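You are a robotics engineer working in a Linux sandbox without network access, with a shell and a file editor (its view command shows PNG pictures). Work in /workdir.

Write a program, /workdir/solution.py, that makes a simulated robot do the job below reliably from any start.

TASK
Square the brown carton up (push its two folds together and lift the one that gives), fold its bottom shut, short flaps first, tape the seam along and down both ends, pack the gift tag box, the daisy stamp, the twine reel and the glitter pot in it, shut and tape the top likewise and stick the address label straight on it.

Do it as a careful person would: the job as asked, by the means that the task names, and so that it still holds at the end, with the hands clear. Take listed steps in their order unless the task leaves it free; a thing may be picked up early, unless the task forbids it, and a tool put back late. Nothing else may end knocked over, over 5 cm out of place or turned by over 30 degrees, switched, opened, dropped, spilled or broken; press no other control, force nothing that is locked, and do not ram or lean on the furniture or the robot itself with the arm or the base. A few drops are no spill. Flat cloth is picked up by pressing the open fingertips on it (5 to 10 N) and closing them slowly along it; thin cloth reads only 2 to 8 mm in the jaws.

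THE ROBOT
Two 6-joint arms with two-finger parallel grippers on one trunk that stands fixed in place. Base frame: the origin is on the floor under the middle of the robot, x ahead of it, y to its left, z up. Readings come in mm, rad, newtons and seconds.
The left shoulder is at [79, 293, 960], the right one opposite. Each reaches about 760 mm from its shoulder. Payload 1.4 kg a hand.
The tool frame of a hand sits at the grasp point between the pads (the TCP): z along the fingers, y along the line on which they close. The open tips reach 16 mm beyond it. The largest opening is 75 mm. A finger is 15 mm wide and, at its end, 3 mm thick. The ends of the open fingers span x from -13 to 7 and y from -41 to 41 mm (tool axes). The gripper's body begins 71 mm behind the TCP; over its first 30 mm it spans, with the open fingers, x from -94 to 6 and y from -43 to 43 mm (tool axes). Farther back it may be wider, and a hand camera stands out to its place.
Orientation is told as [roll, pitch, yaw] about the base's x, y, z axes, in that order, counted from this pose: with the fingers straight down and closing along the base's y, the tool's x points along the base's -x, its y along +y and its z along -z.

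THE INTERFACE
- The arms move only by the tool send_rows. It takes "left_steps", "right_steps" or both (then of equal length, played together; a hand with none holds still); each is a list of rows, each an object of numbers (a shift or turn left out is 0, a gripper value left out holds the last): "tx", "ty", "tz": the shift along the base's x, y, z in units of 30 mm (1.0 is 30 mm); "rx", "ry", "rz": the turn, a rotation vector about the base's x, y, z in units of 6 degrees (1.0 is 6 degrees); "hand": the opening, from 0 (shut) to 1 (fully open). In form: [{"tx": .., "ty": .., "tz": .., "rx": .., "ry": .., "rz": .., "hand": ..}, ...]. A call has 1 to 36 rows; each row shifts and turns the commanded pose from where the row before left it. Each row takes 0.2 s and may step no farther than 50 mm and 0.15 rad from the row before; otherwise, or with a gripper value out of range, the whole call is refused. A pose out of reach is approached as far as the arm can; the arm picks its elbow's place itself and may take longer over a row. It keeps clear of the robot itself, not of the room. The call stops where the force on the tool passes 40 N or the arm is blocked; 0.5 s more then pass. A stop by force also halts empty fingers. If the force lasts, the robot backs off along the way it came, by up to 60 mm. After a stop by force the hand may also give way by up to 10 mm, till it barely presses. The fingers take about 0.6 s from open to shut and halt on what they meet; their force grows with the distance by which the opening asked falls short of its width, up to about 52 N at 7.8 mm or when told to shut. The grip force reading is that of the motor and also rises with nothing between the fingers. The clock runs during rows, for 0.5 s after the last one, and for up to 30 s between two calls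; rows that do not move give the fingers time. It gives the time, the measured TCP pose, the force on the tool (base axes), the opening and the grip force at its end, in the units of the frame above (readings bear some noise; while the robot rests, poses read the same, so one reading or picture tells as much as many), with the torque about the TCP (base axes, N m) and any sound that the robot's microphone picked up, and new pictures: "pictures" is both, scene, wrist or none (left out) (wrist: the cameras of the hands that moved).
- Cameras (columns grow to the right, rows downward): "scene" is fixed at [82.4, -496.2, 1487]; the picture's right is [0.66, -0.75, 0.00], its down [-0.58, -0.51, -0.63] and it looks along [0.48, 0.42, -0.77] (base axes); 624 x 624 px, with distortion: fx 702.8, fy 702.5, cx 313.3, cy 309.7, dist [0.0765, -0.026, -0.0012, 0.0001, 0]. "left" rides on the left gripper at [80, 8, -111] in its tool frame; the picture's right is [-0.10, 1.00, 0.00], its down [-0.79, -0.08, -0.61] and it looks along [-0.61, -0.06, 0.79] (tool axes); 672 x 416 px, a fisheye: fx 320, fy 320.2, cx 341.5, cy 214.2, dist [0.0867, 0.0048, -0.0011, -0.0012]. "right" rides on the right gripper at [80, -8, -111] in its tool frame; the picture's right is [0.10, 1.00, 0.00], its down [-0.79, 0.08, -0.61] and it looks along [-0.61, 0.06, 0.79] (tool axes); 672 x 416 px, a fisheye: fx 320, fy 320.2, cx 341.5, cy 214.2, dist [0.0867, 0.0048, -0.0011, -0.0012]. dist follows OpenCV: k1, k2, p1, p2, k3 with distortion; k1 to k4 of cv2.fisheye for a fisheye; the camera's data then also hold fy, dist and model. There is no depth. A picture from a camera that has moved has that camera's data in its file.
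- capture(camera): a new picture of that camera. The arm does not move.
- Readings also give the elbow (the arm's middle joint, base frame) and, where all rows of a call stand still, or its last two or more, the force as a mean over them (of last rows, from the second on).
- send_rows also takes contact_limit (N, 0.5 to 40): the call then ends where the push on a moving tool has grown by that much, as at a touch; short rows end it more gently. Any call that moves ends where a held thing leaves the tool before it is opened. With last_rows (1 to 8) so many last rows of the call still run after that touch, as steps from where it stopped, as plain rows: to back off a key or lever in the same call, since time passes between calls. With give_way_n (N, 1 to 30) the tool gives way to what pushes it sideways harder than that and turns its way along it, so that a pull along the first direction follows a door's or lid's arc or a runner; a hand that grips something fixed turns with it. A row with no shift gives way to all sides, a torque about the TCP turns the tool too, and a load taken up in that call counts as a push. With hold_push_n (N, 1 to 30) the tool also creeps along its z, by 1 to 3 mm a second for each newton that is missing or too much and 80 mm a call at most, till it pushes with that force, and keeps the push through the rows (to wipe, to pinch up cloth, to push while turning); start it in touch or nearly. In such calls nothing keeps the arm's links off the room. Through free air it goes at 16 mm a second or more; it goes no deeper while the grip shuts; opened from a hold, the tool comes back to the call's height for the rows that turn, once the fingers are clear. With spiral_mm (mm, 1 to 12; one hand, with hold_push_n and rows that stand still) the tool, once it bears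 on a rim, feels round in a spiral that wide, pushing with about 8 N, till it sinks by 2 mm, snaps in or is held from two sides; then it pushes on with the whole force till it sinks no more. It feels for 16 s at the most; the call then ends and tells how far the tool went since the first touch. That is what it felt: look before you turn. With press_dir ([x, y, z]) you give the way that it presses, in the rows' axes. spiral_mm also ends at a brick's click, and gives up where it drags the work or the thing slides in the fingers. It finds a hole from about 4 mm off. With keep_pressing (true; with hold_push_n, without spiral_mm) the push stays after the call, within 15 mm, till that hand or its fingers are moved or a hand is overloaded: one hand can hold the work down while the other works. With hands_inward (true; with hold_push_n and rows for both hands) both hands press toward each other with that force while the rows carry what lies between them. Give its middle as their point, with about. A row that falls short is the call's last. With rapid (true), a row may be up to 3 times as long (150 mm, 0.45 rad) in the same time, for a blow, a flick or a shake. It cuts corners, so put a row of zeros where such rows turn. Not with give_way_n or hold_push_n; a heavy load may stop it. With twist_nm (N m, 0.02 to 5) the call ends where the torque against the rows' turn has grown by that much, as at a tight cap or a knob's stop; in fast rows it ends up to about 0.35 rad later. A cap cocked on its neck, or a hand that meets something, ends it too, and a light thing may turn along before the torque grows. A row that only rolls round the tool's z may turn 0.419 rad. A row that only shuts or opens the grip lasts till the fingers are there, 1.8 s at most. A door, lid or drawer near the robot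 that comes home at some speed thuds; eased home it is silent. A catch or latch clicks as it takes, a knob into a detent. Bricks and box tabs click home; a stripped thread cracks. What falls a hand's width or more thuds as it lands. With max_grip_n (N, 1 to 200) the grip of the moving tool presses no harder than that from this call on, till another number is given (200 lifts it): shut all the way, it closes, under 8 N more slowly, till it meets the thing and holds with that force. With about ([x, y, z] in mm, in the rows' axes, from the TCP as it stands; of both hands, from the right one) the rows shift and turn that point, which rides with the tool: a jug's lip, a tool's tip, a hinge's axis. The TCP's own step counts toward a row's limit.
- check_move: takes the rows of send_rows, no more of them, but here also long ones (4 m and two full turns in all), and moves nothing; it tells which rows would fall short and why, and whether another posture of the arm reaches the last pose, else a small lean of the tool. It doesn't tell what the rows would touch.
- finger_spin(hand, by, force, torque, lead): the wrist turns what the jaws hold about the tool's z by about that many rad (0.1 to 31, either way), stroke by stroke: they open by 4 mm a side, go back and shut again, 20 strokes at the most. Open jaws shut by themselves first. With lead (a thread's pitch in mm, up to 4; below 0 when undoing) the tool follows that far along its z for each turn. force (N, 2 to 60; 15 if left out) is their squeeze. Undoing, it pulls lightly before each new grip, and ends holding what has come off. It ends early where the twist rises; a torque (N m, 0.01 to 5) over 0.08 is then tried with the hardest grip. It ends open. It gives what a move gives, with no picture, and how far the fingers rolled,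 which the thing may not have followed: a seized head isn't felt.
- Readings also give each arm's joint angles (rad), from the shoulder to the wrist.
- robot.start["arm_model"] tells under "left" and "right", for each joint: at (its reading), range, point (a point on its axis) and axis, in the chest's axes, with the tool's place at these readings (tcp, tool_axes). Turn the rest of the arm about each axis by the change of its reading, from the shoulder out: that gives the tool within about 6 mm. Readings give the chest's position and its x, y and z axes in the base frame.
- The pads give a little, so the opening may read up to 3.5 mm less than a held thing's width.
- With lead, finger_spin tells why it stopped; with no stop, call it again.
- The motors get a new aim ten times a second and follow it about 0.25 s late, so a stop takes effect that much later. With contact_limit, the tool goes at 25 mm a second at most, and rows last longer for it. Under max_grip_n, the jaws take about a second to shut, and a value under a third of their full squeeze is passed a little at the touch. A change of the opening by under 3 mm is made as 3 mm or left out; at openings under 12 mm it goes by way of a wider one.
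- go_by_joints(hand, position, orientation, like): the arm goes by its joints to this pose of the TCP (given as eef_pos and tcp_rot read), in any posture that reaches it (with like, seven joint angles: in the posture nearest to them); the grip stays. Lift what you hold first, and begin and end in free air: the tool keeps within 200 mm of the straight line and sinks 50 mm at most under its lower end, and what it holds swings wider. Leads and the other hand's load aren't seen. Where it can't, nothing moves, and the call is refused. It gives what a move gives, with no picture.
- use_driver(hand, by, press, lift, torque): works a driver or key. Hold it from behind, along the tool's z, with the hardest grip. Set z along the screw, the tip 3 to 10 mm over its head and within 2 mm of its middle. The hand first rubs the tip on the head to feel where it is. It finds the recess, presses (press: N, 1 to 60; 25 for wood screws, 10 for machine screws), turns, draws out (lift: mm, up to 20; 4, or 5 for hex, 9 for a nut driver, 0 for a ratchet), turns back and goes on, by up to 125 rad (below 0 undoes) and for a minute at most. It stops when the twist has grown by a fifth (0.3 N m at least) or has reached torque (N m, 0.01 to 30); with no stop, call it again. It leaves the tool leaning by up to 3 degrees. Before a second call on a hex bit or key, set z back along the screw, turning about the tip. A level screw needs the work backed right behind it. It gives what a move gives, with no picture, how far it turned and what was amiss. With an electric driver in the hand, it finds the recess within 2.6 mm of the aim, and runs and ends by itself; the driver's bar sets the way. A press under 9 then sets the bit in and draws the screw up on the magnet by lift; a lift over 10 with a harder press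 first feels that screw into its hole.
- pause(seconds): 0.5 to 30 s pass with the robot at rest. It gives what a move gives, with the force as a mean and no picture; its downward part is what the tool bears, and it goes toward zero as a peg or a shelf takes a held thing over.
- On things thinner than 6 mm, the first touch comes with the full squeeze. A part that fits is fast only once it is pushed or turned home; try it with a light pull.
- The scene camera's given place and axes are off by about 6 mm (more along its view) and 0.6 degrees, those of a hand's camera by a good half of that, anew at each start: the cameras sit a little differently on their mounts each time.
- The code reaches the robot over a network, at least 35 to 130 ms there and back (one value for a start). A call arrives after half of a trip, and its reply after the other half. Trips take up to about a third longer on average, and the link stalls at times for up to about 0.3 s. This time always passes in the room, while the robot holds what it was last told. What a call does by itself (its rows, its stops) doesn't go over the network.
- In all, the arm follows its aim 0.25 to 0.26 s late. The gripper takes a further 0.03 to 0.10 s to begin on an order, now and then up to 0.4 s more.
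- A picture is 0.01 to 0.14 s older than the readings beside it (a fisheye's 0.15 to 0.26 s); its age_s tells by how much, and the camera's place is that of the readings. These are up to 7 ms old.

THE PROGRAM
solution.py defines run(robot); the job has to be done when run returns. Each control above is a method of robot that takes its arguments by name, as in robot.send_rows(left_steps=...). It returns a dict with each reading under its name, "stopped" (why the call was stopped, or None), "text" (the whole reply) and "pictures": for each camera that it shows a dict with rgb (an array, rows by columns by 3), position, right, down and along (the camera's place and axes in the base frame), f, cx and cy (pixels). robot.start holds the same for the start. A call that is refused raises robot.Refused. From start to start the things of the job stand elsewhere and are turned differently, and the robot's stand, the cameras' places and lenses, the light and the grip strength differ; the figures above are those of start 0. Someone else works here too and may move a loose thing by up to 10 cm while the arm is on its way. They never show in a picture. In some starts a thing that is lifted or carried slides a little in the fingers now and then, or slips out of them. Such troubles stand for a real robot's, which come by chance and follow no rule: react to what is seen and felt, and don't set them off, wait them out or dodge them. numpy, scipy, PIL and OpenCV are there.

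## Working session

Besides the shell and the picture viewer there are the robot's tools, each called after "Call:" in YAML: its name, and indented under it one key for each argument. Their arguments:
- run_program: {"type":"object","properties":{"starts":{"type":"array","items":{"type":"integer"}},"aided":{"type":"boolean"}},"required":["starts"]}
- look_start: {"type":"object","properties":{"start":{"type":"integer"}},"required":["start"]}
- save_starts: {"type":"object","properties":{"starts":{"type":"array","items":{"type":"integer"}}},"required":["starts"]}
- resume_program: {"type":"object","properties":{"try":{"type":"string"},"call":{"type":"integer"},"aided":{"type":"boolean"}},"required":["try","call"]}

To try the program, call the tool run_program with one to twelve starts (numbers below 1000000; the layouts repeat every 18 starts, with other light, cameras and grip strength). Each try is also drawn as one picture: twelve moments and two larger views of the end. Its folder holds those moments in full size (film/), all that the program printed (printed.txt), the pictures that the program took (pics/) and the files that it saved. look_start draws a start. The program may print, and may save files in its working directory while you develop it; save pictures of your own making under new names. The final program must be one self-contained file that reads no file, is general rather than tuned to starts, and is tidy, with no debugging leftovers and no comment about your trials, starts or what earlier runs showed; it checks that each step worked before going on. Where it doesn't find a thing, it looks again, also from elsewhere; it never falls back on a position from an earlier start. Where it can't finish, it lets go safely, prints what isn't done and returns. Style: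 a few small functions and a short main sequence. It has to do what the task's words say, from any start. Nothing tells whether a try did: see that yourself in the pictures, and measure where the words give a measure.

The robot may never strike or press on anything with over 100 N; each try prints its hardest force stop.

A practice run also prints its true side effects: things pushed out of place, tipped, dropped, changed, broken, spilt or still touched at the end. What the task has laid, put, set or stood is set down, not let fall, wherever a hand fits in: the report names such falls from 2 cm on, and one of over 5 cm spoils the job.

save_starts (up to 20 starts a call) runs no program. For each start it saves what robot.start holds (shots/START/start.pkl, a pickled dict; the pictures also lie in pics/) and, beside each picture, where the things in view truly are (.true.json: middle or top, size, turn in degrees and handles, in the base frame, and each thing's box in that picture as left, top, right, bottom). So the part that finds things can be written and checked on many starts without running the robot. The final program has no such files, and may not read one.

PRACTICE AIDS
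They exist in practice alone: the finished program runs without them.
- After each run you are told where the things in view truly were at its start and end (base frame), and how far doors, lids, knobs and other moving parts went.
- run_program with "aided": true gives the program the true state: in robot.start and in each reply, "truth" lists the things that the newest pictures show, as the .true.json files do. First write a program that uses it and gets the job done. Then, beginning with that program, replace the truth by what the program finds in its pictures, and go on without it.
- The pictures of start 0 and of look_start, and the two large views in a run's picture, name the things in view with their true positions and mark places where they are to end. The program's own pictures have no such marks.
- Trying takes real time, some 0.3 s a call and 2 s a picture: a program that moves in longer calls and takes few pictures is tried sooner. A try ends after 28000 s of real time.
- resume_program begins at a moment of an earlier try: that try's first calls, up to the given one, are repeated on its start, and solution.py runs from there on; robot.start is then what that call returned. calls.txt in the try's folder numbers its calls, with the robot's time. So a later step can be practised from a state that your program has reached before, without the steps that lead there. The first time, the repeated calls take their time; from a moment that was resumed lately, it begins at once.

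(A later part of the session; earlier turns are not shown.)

```bash
cd /workdir && wc -l src/*.py && cat dev/x.py && cat build.sh && cat src/y_job.py src/z_run.py
```

```text
   151 src/a_geom.py
   164 src/b_arm.py
   197 src/b_room.py
   237 src/c_rig.py
   160 src/d_mat.py
    82 src/e_cal.py
   147 src/e_find.py
    57 src/f_a_model.py
   169 src/f_b_see.py
   340 src/f_c_fold.py
   204 src/g_gun.py
   102 src/h_pack.py
    62 src/i_label.py
   271 src/y_job.py
    11 src/z_run.py
  2354 total
STOP=99; MOST_TROUBLES=6
#!/bin/bash
# usage: build.sh experiment [checkpoint file]
cd /workdir; cat src/[a-y]*.py dev/harness.py $1 > solution.py
if [ -n "$2" ]; then echo "CK = '$(base64 -w0 $2)'" >> solution.py; grep "CHECKPOINT $(basename $2 .pkl | cut -c4-) " $(dirname $2)/log.txt; else echo "CK = ''" >> solution.py; fi
python3 -m py_compile solution.py


# ---------------------------------------------------------------- the job

def spots(rig, ideal, heading_at, height, outline=box(-78, 78, -108, 108), footing=vec([-70, 0], [0, -102], [0, 102]), count=14, rightmost=-150):
    """Free places for the carton with its footing on the table, unlike each other, those nearest to an ideal place and heading first."""
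    places = apply(rig.mat, [(x, y, 0) for x in range(-190, 101, 10) for y in range(rightmost, 201, 10)])
    turns = vec(0, -12, 12, -24, 24)
    poses = pose(places[:, None], turn(Z, vec(*map(heading_at, places))[:, None] + turns)).reshape(-1, 4, 4)
    rim = np.concatenate([np.linspace(a, b, 6, endpoint=False) for a, b in zip(outline, np.roll(outline, 1, 0))])
    rim, feet = (points @ np.swapaxes(poses[:, :3, :2], 1, 2) + poses[:, None, :3, 3] + 15 * Z for points in (rim, footing))
    free = (apply(inv(rig.mat), feet)[..., 0].min(1) > TABLE_EDGE + 15) & (distances(rim, rig.fixtures(but=["table"])).min(1) > 25)
    costs = (np.linalg.norm(places[:, :2] - ideal, axis=1)[:, None] / 40 + np.abs(turns) / 12).ravel()
    chosen = []
    for T in poses[free][np.argsort(costs[free])]:
        if len(chosen) < count and not any(within(T, other, 35, 10) for other in chosen):
            chosen.append(T)
    return [pose(height * Z) @ T for T in chosen]


def near_arm(rig):
    return min(rig.arms, key=lambda arm: np.linalg.norm(arm.base - apply(rig.mat, -150 * X)))


def squaring_spots(rig):
    return spots(rig, (400, -80), lambda place: np.mean([arm.bearing(place) for arm in rig.arms]) + 20, HALF[2] + FLAP)


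def standing_spots(rig):
    return [T @ pose(R=turn(Z, -rig.carton.shear / 3)) for T in squaring_spots(rig)]


def survey(rig):
    """Finds the things of the job, with the arms out of the way."""
    mat = rig.mat
    rig.places.update(gun=mat @ pose((0, -320, 29)), feeder=mat @ pose((70, 310, 75)), tray=mat @ pose((-105, 320, 0)))
    rig.rest(*rig.arms)
    rig.places["leaflet"] = find_leaflet(rig.look(), mat)
    for name in ("gun", "feeder", "tray", *GOODS):
        rig.places.setdefault(name, rig.places["tray"] @ pose(4 * Z, turn(Z, 90)))
        seek(rig, name)
    rig.places["label"] = rig.places["feeder"]
    rig.carton = lying(mat @ pose((-55, 60, 0)), FLAT)


def seek(rig, name):
    """Finds a thing with the scene camera, or else with a hand's camera from above."""
    if not find(rig, name):
        poses = pose(rig.places[name][:3, 3], DOWNWARD) @ pose((30, 0, -160))
        arm, plan = rig.either({arm: best(arm, poses[:, None], rig.around(arm), 1, 20 * DOWNWARD[:, 2, 2]) for arm in rig.arms})
        rig.travel(arm, plan[0])
        rig.expect(find(rig, name, arm), f"the {name} was not found")
        rig.rest(arm)


def lay_out(rig):
    """Draws the flat carton to a place where the hands can open it, unless it lies in one."""
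    def trial(rig, front):
        rig.carton = lying(front, FLAT)
        open_up(rig)
        stand_up(rig, standing_spots(rig)[0])

    others = [T @ pose(75 * Y) for T in spots(rig, (410, -210), lambda _: heading(rig.mat) / 3, 0, box(-112, 112, -166, 166), vec([-30, -35], [-60, 180]), 20)]
    for enough in (0.1, -0.6, -1.4):
        front = underside(rig.carton)
        goal = rehearsed(rig, [front] + others, trial, enough)
        if within(front, goal, 12, 4):
            break
        drag_flat(rig, goal)
        locate(rig)
        others = [goal]


def erect(rig):
    locate(rig, shears=UNSQUARED)
    if not rig.carton.stands() and rig.carton.shear < -62:
        if rig.carton.shear < -80:
            lay_out(rig)
        open_up(rig)
        locate(rig, shears=UNSQUARED)
        rig.expect(rig.carton.shear > -62, "the carton did not open")


def stand(rig):
    erect(rig)
    if not rig.carton.stands():
        stand_up(rig, rehearsed(rig, standing_spots(rig), stand_up))
        locate(rig, shears=UNSQUARED[1:])
        rig.expect(rig.carton.stands(), "the carton fell back")


def fold_both_shorts(rig):
    """Folds the short flaps that are still up, the far hand's first."""
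    for side in (near_arm(rig).sign, -near_arm(rig).sign):
        if rig.carton.folds["short", side, 1] < 20 and not rig.packed:
            bend(rig, "short", side)
            locate(rig)
        if rig.carton.folds["short", side, 1] < 76:
            fold_down(rig, side)
            locate(rig)
            rig.expect(rig.carton.folds["short", side, 1] >= 76, "a short flap sprang back")


def square_up(rig):
    locate(rig, shears=[rig.carton.shear + more for more in (0, -12, 12)])
    if abs(rig.carton.shear) > 5:
        square(rig, rehearsed(rig, squaring_spots(rig), square))
        locate(rig, shears=range(-24, 17, 8))
        rig.expect(abs(rig.carton.shear) < 5, "the carton did not stay square")


def fold_shorts(rig):
    def trial(rig, spot):
        shift(rig, spot)
        fold_both_shorts(rig)

    locate(rig)
    if abs(rig.carton.shear) > 8 and rig.carton.is_tube():
        square_up(rig)
    arm = near_arm(rig)
    options = spots(rig, (400, -80 * arm.sign), lambda place: arm.bearing(place) - 20 * arm.sign, rig.carton.T[2, 3] - TABLE)
    shift(rig, rehearsed(rig, [rig.carton.T] * within(rig.carton.T, options[0], 80, 30) + options, trial, 0.4))
    fold_both_shorts(rig)


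def ready_gun(rig):
    """Moves the lying gun till the hand can take it for work."""
    for _ in range(3):
        if plan_work_grip(rig, rig.places["gun"])[1] < 0:
            swing_gun(rig, *gun_berths(rig))


def fold_both_longs(rig):
    for side in (-1, 1):
        if rig.carton.folds["long", side, 1] < 20:
            bend(rig, "long", side)
            locate(rig)
    press_long(rig)


def run_tape(rig):
    lift_gun(rig)
    tape(rig)
    put_back(rig, rig.right)
    rig.rest(rig.right)


def fold_longs(rig):
    def trial(rig, spot):
        shift(rig, spot)
        ready_gun(rig)
        fold_both_longs(rig)
        run_tape(rig)
        if rig.packed:
            lay_label(rig)

    locate(rig)
    if min(rig.carton.folds["long", side, 1] for side in (1, -1)) < 20:
        shift(rig, rehearsed(rig, spots(rig, (455, -120), lambda place: rig.right.bearing(place) + 27, rig.carton.T[2, 3] - TABLE, count=24, rightmost=-30), trial, 0.8))
    ready_gun(rig)
    fold_both_longs(rig)


def tape_end(rig):
    ready_gun(rig)
    locate(rig)
    run_tape(rig)
    locate(rig)
    rig.expect(rig.robot is None or tape_shown(rig.look(), rig.carton) > -0.25, "the tape does not cover the seam")


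def turn_over(rig):
    def trial(rig, spot):
        tip_over(rig, spot)
        stand_up(rig, on_bottom(spot))

    locate(rig)
    if rig.carton.folds["long", 1, 1] > 45:
        rig.turning_spot = rehearsed(rig, spots(rig, (470, -90), lambda place: rig.right.bearing(place) + 42, 78, box(-60, 135, -108, 108), vec([-55, 0], [0, -102], [0, 102])), trial, 0.5)
        tip_over(rig, rig.turning_spot)
        locate(rig)
    if not rig.carton.stands():
        stand_up(rig, on_bottom(rig.turning_spot))
        locate(rig)
    rig.expect(rig.carton.stands() and rig.carton.folds["long", 1, 1] < 45, "the carton did not turn over")


def pack_goods(rig):
    def trial(rig, spot):
        shift(rig, spot)
        for _ in GOODS:
            pack(rig, near_arm(rig), next_good(rig))

    arm = near_arm(rig)
    locate(rig)
    if not rig.packed:
        shift(rig, rehearsed(rig, spots(rig, (425, -215 * arm.sign), arm.bearing, TOP), trial, 0.8))
    while len(rig.packed) < len(GOODS):
        locate(rig)
        find(rig, next_good(rig))
        pack(rig, arm, next_good(rig))


def return_gun(rig):
    seek(rig, "gun")
    home, offsets = rig.homes["gun"], vec(*itertools.product((0, -15, -28, 15), (0, -15, 15), (0, -10, -18, 10)))
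    for _ in range(3):
        if not within(rig.places["gun"], home, 40, 24):
            swing_gun(rig, home @ flat_pose(*offsets.T, 0), np.abs(offsets).sum(1) / 5)
    rig.expect(within(rig.places["gun"], home, 40, 24), "the tape gun is not back in its place")


def stick_label(rig):
    locate(rig)
    seek(rig, "feeder")
    lay_label(rig)
    locate(rig)
    rig.places["label"] = rig.carton.T @ LABEL_PLACE
    rig.expect(find(rig, "label", reach=60), "the label is not on the carton")
    note("label at", apply(inv(rig.carton.T), rig.places["label"][:3, 3]), heading(inv(rig.carton.T) @ rig.places["label"]))
    smooth_down(rig, rig.places.pop("label"))
    snap(rig, "labelled")


STEPS = [("measure the cameras and arms", calibrate), ("find the things", survey), ("open the carton", erect), ("stand it up", stand),
         ("square it", square_up), ("fold the bottom's short flaps", fold_shorts),
         ("fold the bottom's long flaps", fold_longs), ("tape the bottom", tape_end), ("turn the carton over", turn_over),
         ("pack the goods", pack_goods), ("fold the top's short flaps", fold_shorts), ("fold the top's long flaps", fold_longs),
         ("tape the top", tape_end), ("stick the label on", stick_label), ("put the tape gun back", return_gun)]


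def ease_off(rig, arm):
    if arm.push.any():
        rig.follow({arm: [arm.now()]}, speed=15)
    arm.accept()


def let_go(rig, arm):
    if arm.load and arm.width > 10:
        put_back(rig, arm)
    elif arm.load:
        rig.places[arm.load] = pose((arm.goal - arm.taken_at)[:3, 3] * (1, 1, 0)) @ arm.taken_at @ inv(arm.grip)
    arm.unload()
    rig.grip({arm: min(arm.width / 75 + 0.3, 1)}, max_grip_n=200)
    if rig.places:
        rig.follow({arm: [lifted(arm.goal)]}, speed=15)
        arm.accept()
        rig.rest(arm)


def withdraw(rig):
    """Ends all pushing, sets down what the hands hold, lets go and takes the arms out of the way."""
    for action, arm in itertools.product((ease_off, let_go), rig.arms):
        try:
            action(rig, arm)
        except Exception as trouble:
            print(f"The {arm.side} arm could not withdraw: {trouble}.")


def persist(rig, step, tries=5):
    """Does a step, and begins it anew if something goes wrong, making do with less room each time. Tells whether it was done."""
    for attempt in range(tries):
        rig.attempt, rig.least = attempt, -2.5 - 1.5 * attempt
        try:
            step(rig)
            return True
        except Exception as trouble:
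            print(f"Trouble: {trouble}.")
            troubled(rig, trouble)
            withdraw(rig)
    return False


def run(robot):
    rig = Rig(robot)
    for k, (_, step) in enumerate(STEPS):
        if not persist(rig, step):
            print("Not done:", ", ".join(words for words, _ in STEPS[k:]) + ".")
            if rig.homes and step is not return_gun:
                persist(rig, return_gun, 1)
            return
    print("The carton is packed, taped and labelled.")
```

```bash
cd /workdir && cat src/g_gun.py src/b_room.py
```

```text
# ---------------------------------------------------------------- the tape gun

ROLLER, ROLL = vec(142, -48, 0), vec(37, 12, 0)
GUN = vec(*[[x, -16, 0, 19] for x in range(-140, -20, 25)], *[[37 + 28 * np.cos(a), 12 + 28 * np.sin(a), 0, 32] for a in np.arange(7) * 0.9],
          [100, 0, 0, 27], [120, -30, 14, 14], [120, -30, -14, 14], [142, -48, 14, 13], [142, -48, -14, 13])


def gun_grip(at, lean, slant=0):
    """The hand's pose on the handle, in the gun's frame: leaning toward the roll, with the camera behind."""
    return pose((at, -16, -6 + lean / 5.5), turn(Z, slant) @ facing(turn(Y, -lean) @ -Z, -X))


WORK_GRIP = gun_grip(-42, 0) @ pose(R=turn(Z, 180))


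def gun_on_seam(y, z, degrees):
    """The gun's pose in the carton's frame, with its roller at y, z and its nose pointing at an angle from the seam."""
    nose = turn(X, degrees) @ Y
    R = np.column_stack([nose, np.cross(nose, X), -X])
    return pose(vec(0, y, z) - R @ ROLLER, R)


def hold_gun(arm, grip):
    """Tells the arm that it holds the gun by this grip."""
    arm.load, arm.grip, arm.taken_at = "gun", grip, arm.goal
    arm.held = np.column_stack([apply(inv(grip), GUN[:, :3]), GUN[:, 3]])
    arm.weight, arm.weight_at, arm.point = 4.0, apply(inv(grip), (25, 0, 0)), apply(inv(grip), ROLLER)


def gun_room(rig, guns):
    """How far the gun in these poses stays from other things, and its weight from the table's edge."""
    bodies = (guns[..., None, :, :] @ pose(GUN[:, :3]))[..., :3, 3]
    gaps = distances(bodies, rig.fixtures(*rig.carton.blocks(), but=("table", "gun"))) - GUN[:, 3]
    return np.minimum(gaps.min(-1), (inv(rig.mat) @ guns[..., None, :, :] @ pose(vec(0, 50)[:, None] * X))[..., 0, 3].min(-1) - TABLE_EDGE - 18)


def down_to_work_grip(rig, places):
    grips = above(rig.right, places @ WORK_GRIP, 0, 12)
    return np.stack([above(rig.right, grips, 60), grips], -3)


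def gun_berths(rig):
    """Places for the lying gun from which the hand can take it for work, and what each costs."""
    grid = itertools.product(range(-245, 101, 12), range(-420, -59, 18), range(-132, 133, 12))
    places = rig.mat @ flat_pose(*vec(*grid).T, 29) @ pose(-WORK_GRIP[:3, 3] * (1, 1, 0))
    places = places[rig.right.margin(places @ WORK_GRIP) > -0.5]
    places = places[gun_room(rig, places) > 12]
    ways = down_to_work_grip(rig, places)
    marks = rate(rig.right, ways, rig.fixtures(*rig.carton.blocks(), but=["gun"]), 0.8)
    inward = (inv(rig.mat) @ places[:, None] @ pose(GUN[:, :3]))[..., 1, 3].max(1) + MAT[1] + 30
    costs = np.array([gap(rig.places["gun"], place) @ (0.04, 0.04) for place in places]) + np.maximum(inward, 0) / 10 - np.minimum(marks, 4)
    costs += 60 * np.linalg.norm(ways[:, 1, :2, 2], axis=1)
    good = marks > np.clip(0.7 * marks.max(initial=0), 0, 1.5)
    order = np.argsort(costs + 999 * ~good)[:min(80, good.sum())]
    if not len(order):
        raise Trouble("there is no place from which the tape gun can be taken")
    return places[order], costs[order] - costs[order[0]]


def take_gun(rig, way_to):
    """Takes the gun by its handle, on a way that depends on its place. Returns that way.
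    A handle that is met aslant is held lightly at first, so that the gun can swing into line."""
    arm = rig.right
    way = reach_for(rig, arm, "gun", way_to, 0.8)
    grip = inv(rig.places["gun"]) @ way[1]
    askew = np.cross(grip[:3, 1], Y * np.sign(grip[1, 1]))
    slant = np.degrees(np.arcsin(abs(askew[2])))
    rig.move({arm: way[1]}, speed=15, within=1.5)
    rig.grip({arm: 0}, rows=7, max_grip_n=14 if slant > 5 else 200)
    note("gun width", arm.width, slant)
    rig.expect(19 < arm.width < 26 + slant, "the fingers missed the tape gun's handle")
    rig.homes.setdefault("gun", rig.places.pop("gun"))
    hold_gun(arm, pose(grip[:3, 3], Rotation.from_rotvec(np.arcsin(askew)).as_matrix() @ grip[:3, :3]))
    return way


def swing_gun(rig, places, costs):
    """Takes the lying gun with the camera behind it, and slides it to the best of these places, or else to one on the way there.
    Held by the very end of its handle, it can neither be raised nor turned far."""
    arm, shares = rig.right, vec(0, 0, 0, 0.33, 0.67, 1, 1, 1)
    options = vec(*itertools.product((-70, -95, -120), (0, 15, 30, 45), [0]), *itertools.product((-138, -147), (45, 55, 60), (0, -12, -24, -36)))
    by_end = options[:, 0] < -125
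    grips = np.array([gun_grip(at, lean, slant * (shares == 0)) @ pose(-(10 + lean) * vec(1, 0, 0, 0, 0, 0, 0, 0.3)[:, None] * Z) for at, lean, slant in options])
    lifts = pose(np.where(by_end[:, None], vec(45, -3, -3, -3, -3, -3, -3, 40), vec(45, 0, 8, 8, 8, 8, 0, 40))[..., None] * Z)
    places = np.concatenate([places, rig.mat @ flat_pose(*vec(*itertools.product((-130, -190), (-250, -310), (-30, -10))).T, 29)])
    costs = np.r_[costs, np.full(8, 40)]

    def way_to(start):
        guns = np.array([slide(start, place, shares) for place in places])
        tight = 5 * np.maximum(8 - gun_room(rig, guns[:, 3:6]).min(1), 0)
        moves = vec(*[gap(start, place) for place in places])
        totals = (costs + tight + 100 * (costs == 40) * (moves[:, 0] < 60))[:, None] + 80 * (moves[:, 1:] > 45) * by_end - options @ (0.1, 0, 0.2)
        paths = (lifts @ guns[:, None] @ grips).reshape(-1, 8, 4, 4)
        paths[:, -1] = above(arm, paths[:, -1], 0)
        return rig.choose(arm, paths, rig.carton.blocks(), 0.8, totals.ravel(), ["gun"])

    way = take_gun(rig, way_to)
    arm.weight *= arm.grip[0, 3] > -125
    rig.go({arm: way[2:4]}, speed=10)
    rig.go({arm: way[4:-1]}, speed=10, max_grip_n=200)
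    rig.move({arm: way[-2]}, speed=6, within=8)
    set_free(rig, arm, 0.8, way[-1])
    rig.rest(arm)
    seek(rig, "gun")


def plan_work_grip(rig, place):
    return best(rig.right, down_to_work_grip(rig, place[None]), rig.fixtures(*rig.carton.blocks(), but=["gun"]), 0.8)


def hub_shift(rig):
    """How far from its expected place the hand's camera sees the blue hub of the gun that the hand holds."""
    if rig.robot is None:
        return np.zeros(3)
    view, gun = rig.look(rig.right), rig.right.true() @ inv(rig.right.grip)
    shifts, circle = vec(*itertools.product(range(-24, 25, 2), (-3, 0, 3), range(-30, 13, 2))), turn(Z, np.arange(90, 271, 10))[:, :, 0]
    rings = [view.sample(tones_of(view)[..., 2], apply(gun, ROLL + 27 * Z + shifts[:, None] + radius * circle)).mean(1) for radius in (34, 36.5, 39.5, 42)]
    found = shifts[np.argmax(vec(-1, -1, 1, 1) @ rings)]
    snap(rig, "hub", rig.right)
    note("hub", found, np.max(vec(-1, -1, 1, 1) @ rings))
    return found


def lift_gun(rig):
    """Takes the gun up and to the right end of the carton. If it has slid in the fingers by then, it has to be taken anew."""
    arm = rig.right
    take_gun(rig, lambda place: rig.adopt(arm, *plan_work_grip(rig, place)))
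    before, start = hub_shift(rig), rig.carton.T @ gun_on_seam(-HALF[1] - 48, TOP - 48, 268) @ arm.grip
    rig.adopt(arm, 0, (LADEN_REACH - np.linalg.norm((start[:3, 3] - arm.base)[:2])) / 5, None)
    rig.move({arm: above(arm, arm.goal, 30)}, speed=10)
    rig.travel(arm, start, speed=25)
    rig.expect(np.linalg.norm(hub_shift(rig) - before) < 9 + 4 * rig.attempt, "the tape gun has slid in the fingers")


def hold_seam(rig):
    """Closes both long flaps with the left hand's fingers, drawing them together toward the seam."""
    arm, carton = rig.left, rig.carton
    lean, y = vec(*itertools.product(range(10, 61, 5), (50, 75))).T
    axes = carton.T[:3, :3] @ turn(X, -lean) @ facing(-Z, Y)
    paths = touch(apply(carton.T, y[:, None, None] * Y + (TOP + vec(72, 35, 15, 0))[:, None] * Z), Z, axes[:, None])[0]
    shut = carton.moved()
    shut.folds.update({(kind, side, 1): 90 for kind, side in PANELS})
    plan = rig.choose(arm, paths, shut.blocks() + arm_blocks(rig.right), 1, weakness(arm, paths[:, -1], 14) + y / 25)
    rig.travel(arm, plan[0], within=2)
    for T, press, opening in zip([*plan[1:], plan[-1]], (2, 5, 7, 11), (1, 0.7, 0.4, 0.3)):
        arm.opening = opening
        rig.work({arm: [(T, -press * Z)]}, most=3)
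    carton.folds, rig.unsure = shut.folds, [("long", 1), ("long", -1)]


def steady(rig, stops, press):
    """Presses the left hand's fingertips on the taped top, clear of the gun's further way."""
    guns = rig.carton.T @ np.array([gun_on_seam(*stop[:3]) for stop in stops[::2]])
    things = [part for T in guns for part in blocks_of("gun", T) + arm_blocks(rig.right, T @ rig.right.grip, 0.3)]
    press_top(rig, rig.left, vec(*[(x, y, x / 9) for x in (0, 20, 40, 60) for y in (-60, -30, 0, 30, 60)]), press, things)


def roll(rig, stops, backing=0.0, press=0.0, speed=6, most=3):
    """Takes the roller through stops (y, z, the nose's angle, push along y, push along z). The left hand may back the carton and press on it."""
    (left, right), carton = rig.arms, rig.carton
    pushes = vec(*[(0, *stop[3:]) for stop in stops]) @ carton.T[:3, :3].T
    paths = {right: list(zip(rig.choose(right, carton.T @ np.array([[gun_on_seam(*stop[:3]) for stop in stops]]) @ right.grip, [], 0.3), pushes))}
    if backing:
        paths[left] = [(left.goal, -backing * push * (1, 1, 0) - press * Z) for push in pushes]
    rig.work(paths, speed, within=4, most=most, helper=left)
    gunlog(rig)


def tape(rig):
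    """Runs the gun up the right end, along the seam and down the left end, and cuts the tape there."""
    (left, right), carton = rig.arms, rig.carton
    end, top, low = HALF[1] + 12, TOP + 11, TOP - 48
    hold_seam(rig)
    rig.sounds = ""
    for push in (6.5, 9):
        if not rig.heard("rip"):
            rig.move({right: carton.T @ gun_on_seam(-end - 10, low, 268) @ right.grip}, speed=10, within=2)
            roll(rig, [(-end, low, 268, 0, 0), (-end, low, 268, push, 0), (-end, TOP - 16, 264, push, 0), (-end, TOP - 14, 264, 0, 0)], 0.6, 14)
            snap(rig, "wall")
            glance(rig)
    rig.expect(rig.heard("rip"), "the tape did not take hold")
    roll(rig, [(-end - 2, TOP + 5, 260, 0, 0), (-end + 8, top + 3, 258, 0, 0), (-99, top + 1, 256, 1, -1), (-91, top, 255, 1, -4), (-89, top, 255, 0.5, -11)], most=5)
    snap(rig, "corner")
    lift_off(rig, left)
    roll(rig, [(y, top, 243 - y / 8, 0.5, -11) for y in (-55, -10, 35, 80)], speed=10)
    snap(rig, "along")
    rig.expect(not rig.heard("snap"), "the tape has parted")
    glance(rig)
    stops = [(80, top, 233, 0, -11), (96, top, 230, 0.5, -9), (104, top, 229, 0.5, -2), (end + 3, top - 3, 228, 0.5, 0), (end + 4, TOP - 14, 226, 0, -0.5),
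             (end, TOP - 16, 225, -6, 0), (end, low, 224, -6, -0.5), (end, low, 240, -5, 0), (end, low, 255, -3, 0), (end + 30, low + 10, 255, 0, 0)]
    steady(rig, stops, 25)
    roll(rig, stops[1:5])
    roll(rig, stops[5:7], 0.5, 25)
    snap(rig, "down")
    for _ in range(3):
        if not rig.heard("snap"):
            roll(rig, stops[7:9], 0.5, 25)
    roll(rig, stops[9:], 0.5, 25)
    snap(rig, "cut")
    rig.expect(rig.heard("snap"), "the tape was not cut")
    rig.unsure = []
    lift_off(rig, left)


# ---------------------------------------------------------------- keeping clear

# Balls (x, y, z, radius) that cover the arm: one open finger, the hand, the wrist and the two long links.
FINGER = vec([-7, 2, 13, 3], [3, 2, 13, 3], [-13, 3, 3, 4], [2, 3, 3, 5], [-21, 5, -9, 6], [1, 5, -9, 6], [-10, 6, -16, 7],
             [-33, 7, -25, 8], [-1, 7, -25, 8], [-18, 8, -32, 9], [-48, 10, -42, 11], [-3, 10, -42, 11], [-26, 12, -52, 13],
             [-80, 13, -62, 14], [-56, 14, -62, 15], [-6, 14, -62, 15])
HAND = vec(*[[x, y, -78, 18] for x in (-79, -44, -9) for y in (-30, 0, 30)], [-84, 0, -102, 16], [-44, 0, -108, 31], [-44, 0, -138, 31],
           [0, 0, -124, 9], [20, 0, -124, 9], [40, 0, -124, 9], [60, 0, -124, 9], [87, 0, -123, 22])
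WRIST = vec([0, 0, 0, 42], [45, 0, 10, 42], [55, 0, 65, 45])
FOREARM = vec([0, 0, 0, 50], [60, 0, 55, 40], [120, 0, 60, 38], [180, 0, 60, 38])
UPPER_ARM = vec([0, 0, 70, 45], [0, 0, 135, 45], [0, 0, 200, 45])

# Boxes (two corners each) that cover the things, each in its own frame. The table and the room have the mat's frame.
TABLE_EDGE = -245
SHAPES = {"table": [((TABLE_EDGE, -900, -200), (500, 640, 0))],
          "room": [((-1500, 630, -700), (700, 900, 1500)), ((70, 400, 0), (330, 630, 130)), ((130, -700, 0), (400, -430, 100))],
          "trunk": [((-300, -400, 0), (170, 400, 900)), ((-900, -900, 1380), (1200, 900, 1900))],
          "leaflet": [((0, -230, 0), (150, 230, 360))], "tray": [((-92, -92, 0), (92, 92, 14))],
          "feeder": [((-34, -62, -75), (88, 62, 1))], "label": [((-57, -38, -2), (0, 38, 3))],
          "gun": [((-153, -27, -29), (-20, -5, 16)), ((-15, -33, -29), (89, 64, 29)), ((80, -60, -29), (154, 30, 27))],
          "gift tag box": [((-35, -22.5, 0), (35, 22.5, 28))], "daisy stamp": [((-25, -18, 0), (25, 18, 25))],
          "twine reel": [((-20, -20, 0), (20, 20, 34))], "glitter pot": [((-18, -18, 0), (18, 18, 34))]}


def balls(arm, q, opening=None):
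    """Centres and radii of the balls that cover an arm and what it holds."""
    parts = {6: np.vstack([FINGER, FINGER * (1, -1, 1, 1), HAND, arm.held]), 3: WRIST, 2: FOREARM, 1: UPPER_ARM}
    frames = arm.frames(q)
    centres = [part[:, :3] @ np.swapaxes(frames[k][..., :3, :3], -1, -2) + frames[k][..., None, :3, 3] for k, part in parts.items()]
    apart = 37.5 * np.asarray(arm.opening if opening is None else opening)[..., None, None] * frames[6][..., None, :3, 1]
    centres[0][..., :32, :] += apart * np.repeat((1, -1), 16)[:, None]
    return np.concatenate(centres, -2), np.concatenate([part[:, 3] for part in parts.values()])


def block(T, low, high):
    """A box between two corners in a frame."""
    low, high = vec(*low), vec(*high)
    return inv(T @ pose((low + high) / 2)).astype(np.float32), np.abs(high - low).astype(np.float32) / 2


def blocks_of(name, T):
    return [block(T, low, high) for low, high in SHAPES[name]]


def distances(points, blocks):
    """Signed distance of each point from the nearest block."""
    points, least = points.astype(np.float32), np.float32(1e3)
    for T, half in blocks:
        beyond = np.abs(points @ np.swapaxes(T[..., :3, :3], -1, -2) + T[..., None, :3, 3]) - half
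        outside = np.maximum(beyond, 0)
        deepest = np.maximum(np.maximum(beyond[..., 0], beyond[..., 1]), beyond[..., 2])
        least = np.minimum(least, np.sqrt(np.einsum("...i,...i", outside, outside)) + np.minimum(deepest, 0))
    return least


def arm_blocks(arm, T=None, opening=None):
    """Blocks that cover an arm, for the other one to avoid."""
    frames = arm.frames(arm.joints(arm.goal if T is None else T)[0])
    wide = 37.5 * (arm.opening if opening is None else opening)
    return [block(frames[6], (-25, -wide - 8, -12), (8, wide + 8, 16)), block(frames[6], (-55, -wide - 20, -45), (8, wide + 20, -12)),
            block(frames[6], (-94, -wide - 30, -112), (8, wide + 30, -45)), block(frames[6], (-75, -30, -166), (-13, 30, -112)),
            block(frames[6], (-13, -20, -142), (105, 20, -104)), block(frames[3], (-38, -38, -38), (98, 38, 105)),
            block(frames[2], (-40, -38, 0), (245, 38, 98)), block(frames[1], (-45, -45, 0), (45, 45, 300))]


def room_left(arm, q, blocks, opening=None, touching=False):
    """The least gap between an arm and the blocks. At work, the fingertips may touch and the rest needs ever more room."""
    centres, radii = balls(arm, q, opening)
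    if touching:
        radii = radii + np.r_[np.tile(np.clip((4 - FINGER[:, 2]) * 0.1, -8, 6) - 12 * (FINGER[:, 2] > 0), 2), np.full(len(radii) - 32, 6)]
    return (distances(centres, blocks) - radii).min(-1)


def orientations(step=15):
    """Tool axes in all directions that point level or downward, each at all rolls."""
    leans = [turn(Z, spin) @ turn(Y, -lean) @ turn(Z, -spin) for lean in range(0, 106, step * 2 // 3)
             for spin in np.linspace(0, 360, int(360 / step * np.sin(np.radians(lean))) + 1, endpoint=False)]
    return (np.array(leans)[:, None] @ turn(Z, np.arange(0, 360, step)) @ DOWN).reshape(-1, 3, 3)


ORIENTATIONS = orientations()
DOWNWARD = ORIENTATIONS[ORIENTATIONS[:, 2, 2] < -0.3]
STEEP = ORIENTATIONS[touch(Z, Z, ORIENTATIONS)[1] > 0.3]
TURNS, NEIGHBOURS = cKDTree(DOWNWARD.reshape(-1, 9)).query(DOWNWARD.reshape(-1, 9), 19)
TURNS = 15 * TURNS**2


def rate(arm, paths, blocks, opening=None, touching=True):
    """Marks for paths (path, step, pose) by their distance from the joints' limits and from things: below 0 is no good."""
    q, margin = arm.joints(paths)
    marks = (margin.min(1) - 0.04) * 60
    marks[np.abs(np.diff(q, axis=1)).max((1, 2), initial=0) > 1.5] = -99
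    good = marks > (0 if (marks > 1).sum() > 20 else -2)
    marks[~good] -= 50
    if good.any():
        gaps = room_left(arm, q[good], blocks, opening, touching).min(1)
        worst = np.minimum(marks[good], gaps)
        marks[good] = np.where(worst < 0, worst, 1 / (1 / (np.abs(marks[good]) + 1e-3) + 1 / (np.abs(gaps) + 1e-3) + 0.05))
    return marks


def route(arm, goal, blocks, want=30):
    """Joint angles on a clear way from where the arm is to the goal: direct, or by one or two places in between."""
    start, end = arm.joints(arm.goal)[0], arm.joints(goal)[0]
    ends = room_left(arm, np.array([start, end]), blocks)
    spread = 0

    def clear(a, b, count=70):
        q = a[..., None, :] + np.linspace(0, 1, count)[:, None] * (b - a)[..., None, :]
        need = np.minimum(*[least - 2 + 90 * (1 - spread) * np.abs(q - at).max(-1) for least, at in zip(ends, (start, end))])
        return (room_left(arm, q, blocks) > np.minimum(need, want * (1 - spread))).all(-1)

    if clear(start, end):
        return [end]
    rng = np.random.default_rng(0)
    for spread in (0.1, 0.2, 0.3, 0.45, 0.6, 0.75):
        hands = arm.frames(start + rng.choice((0, 0, 0.2, 0.5, 0.8, 1, 1), (240, 1)) * (end - start))[-1]
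        lifts = rng.normal(0, 100 * spread, (240, 3)) + rng.random((240, 1)) * (120 + 300 * spread) * Z
        turns = Rotation.from_rotvec(rng.normal(0, spread, (240, 3))).as_matrix()
        vias, margin = arm.joints(pose(lifts) @ hands @ pose(-60 * rng.random((240, 1)) * Z, turns))
        reaches = np.linalg.norm((arm.frames(vias)[-1][:, :3, 3] - arm.base)[:, :2], axis=1)
        vias = vias[(margin > 0.08) & (reaches < (LADEN_REACH - 25 if arm.weight else 999))]
        vias = vias[room_left(arm, vias, blocks) > want * (1 - spread)]
        firsts, lasts = vias[clear(start, vias, 15)], vias[clear(vias, end, 15)]
        ways = [(a, b) for a in firsts for b in lasts]
        ways.sort(key=lambda way: np.linalg.norm(np.diff([start, *way, end], axis=0) * (2, 2, 2, 1, 1, 0.5), axis=1).sum())
        for a, b in ways[:80]:
            if clear(a, b, 15) and clear(a, b) and clear(start, a) and clear(b, end):
                return [a, b, end]
    raise Trouble(f"the {arm.side} arm found no clear way")


# A plan is (merit, mark, path): the mark tells how much room the path leaves, the merit also counts what it costs.

def best(arm, paths, blocks, opening, cost=0):
    """The plan for the best of many paths for a hand at work."""
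    marks = rate(arm, paths, blocks, opening)
    merits = np.where(marks > 0, 100 + marks - cost, marks - np.asarray(cost) / 10)
    k = np.argmax(merits)
    return merits[k], marks[k], paths[k]


def cheapest(costs, stiffness):
    """The total cost and the chain of neighbouring tool axes, one a step, that costs least."""
    totals, sources = costs[:, 0], []
    for cost in costs.T[1:]:
        ways = totals[NEIGHBOURS] + stiffness * TURNS
        sources.append(np.take_along_axis(NEIGHBOURS, ways.argmin(1)[:, None], 1)[:, 0])
        totals = ways.min(1) + cost
    chosen = [totals.argmin()]
    for source in reversed(sources):
        chosen.insert(0, source[chosen[0]])
    return totals.min(), chosen


def smoothest(arm, poses, blocks, opening, costs, stiffness=1):
    """The plan that takes at each step one of the poses (axes, step), keeping clear and turning little."""
    steps = np.arange(poses.shape[1])
    blocks = [[(T[k] if T.ndim > 2 else T, half) for T, half in blocks] for k in steps]
    marks = np.column_stack([rate(arm, poses[:, k:k + 1], blocks[k], opening) for k in steps])
    costs = costs + np.where(marks > 0, 10 / (np.abs(marks) + 0.5), 30 - 20 * marks)
    for _ in range(25):
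        total, chosen = cheapest(costs, stiffness)
        path, marked = poses[chosen, steps], marks[chosen, steps]
        turns = {k: rate(arm, slide(poses[chosen[k - 1], k], path[k], (0.3, 0.7))[None], blocks[k], opening)[0] for k in steps[1:] if chosen[k] != chosen[k - 1]}
        cuts = [k for k, mark in turns.items() if mark < 0.7 * marked[k - 1:k + 1].min()]
        if not cuts or marked.min() < -3:
            break
        for k in cuts:
            costs[chosen[k - 1:k + 1], (k - 1, k)] += 2
    return 100 - total - 10 * len(cuts), min([*marked, *turns.values()]), path


def near(wanted, degrees):
    """The tool axes within an angle of the wanted ones, and how far off each is."""
    offs = np.degrees(np.linalg.norm(rotvec(ORIENTATIONS @ wanted.T), axis=1))
    return np.concatenate([[wanted], ORIENTATIONS[offs < degrees]]), np.r_[0, offs[offs < degrees]]


def weakness(arm, T, push, way=-Z):
    """By how many newtons a hand in these poses falls short of pushing so hard."""
    return np.maximum(push - arm.strength(arm.joints(T)[0], way), 0)


def above(arm, T, height, most=15):
    """Poses so much higher, leaning outward as far as the arm needs, up to so many degrees."""
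    out = T[..., :3, 3] - arm.base
    leans = Rotation.from_rotvec((np.radians(np.linspace(0, most, 4))[:, None] * unit(np.cross(out, Z))[..., None, :]).reshape(-1, 3)).as_matrix()
    poses = pose(T[..., None, :3, 3] + height * Z, leans.reshape(T.shape[:-2] + (4, 3, 3)) @ T[..., None, :3, :3])
    least = np.minimum(arm.margin(poses), 0.11).argmax(-1)
    return np.take_along_axis(poses, least[..., None, None, None], -3)[..., 0, :, :]


def lifted(T):
    return pose(40 * Z) @ T @ pose(-20 * Z)
```

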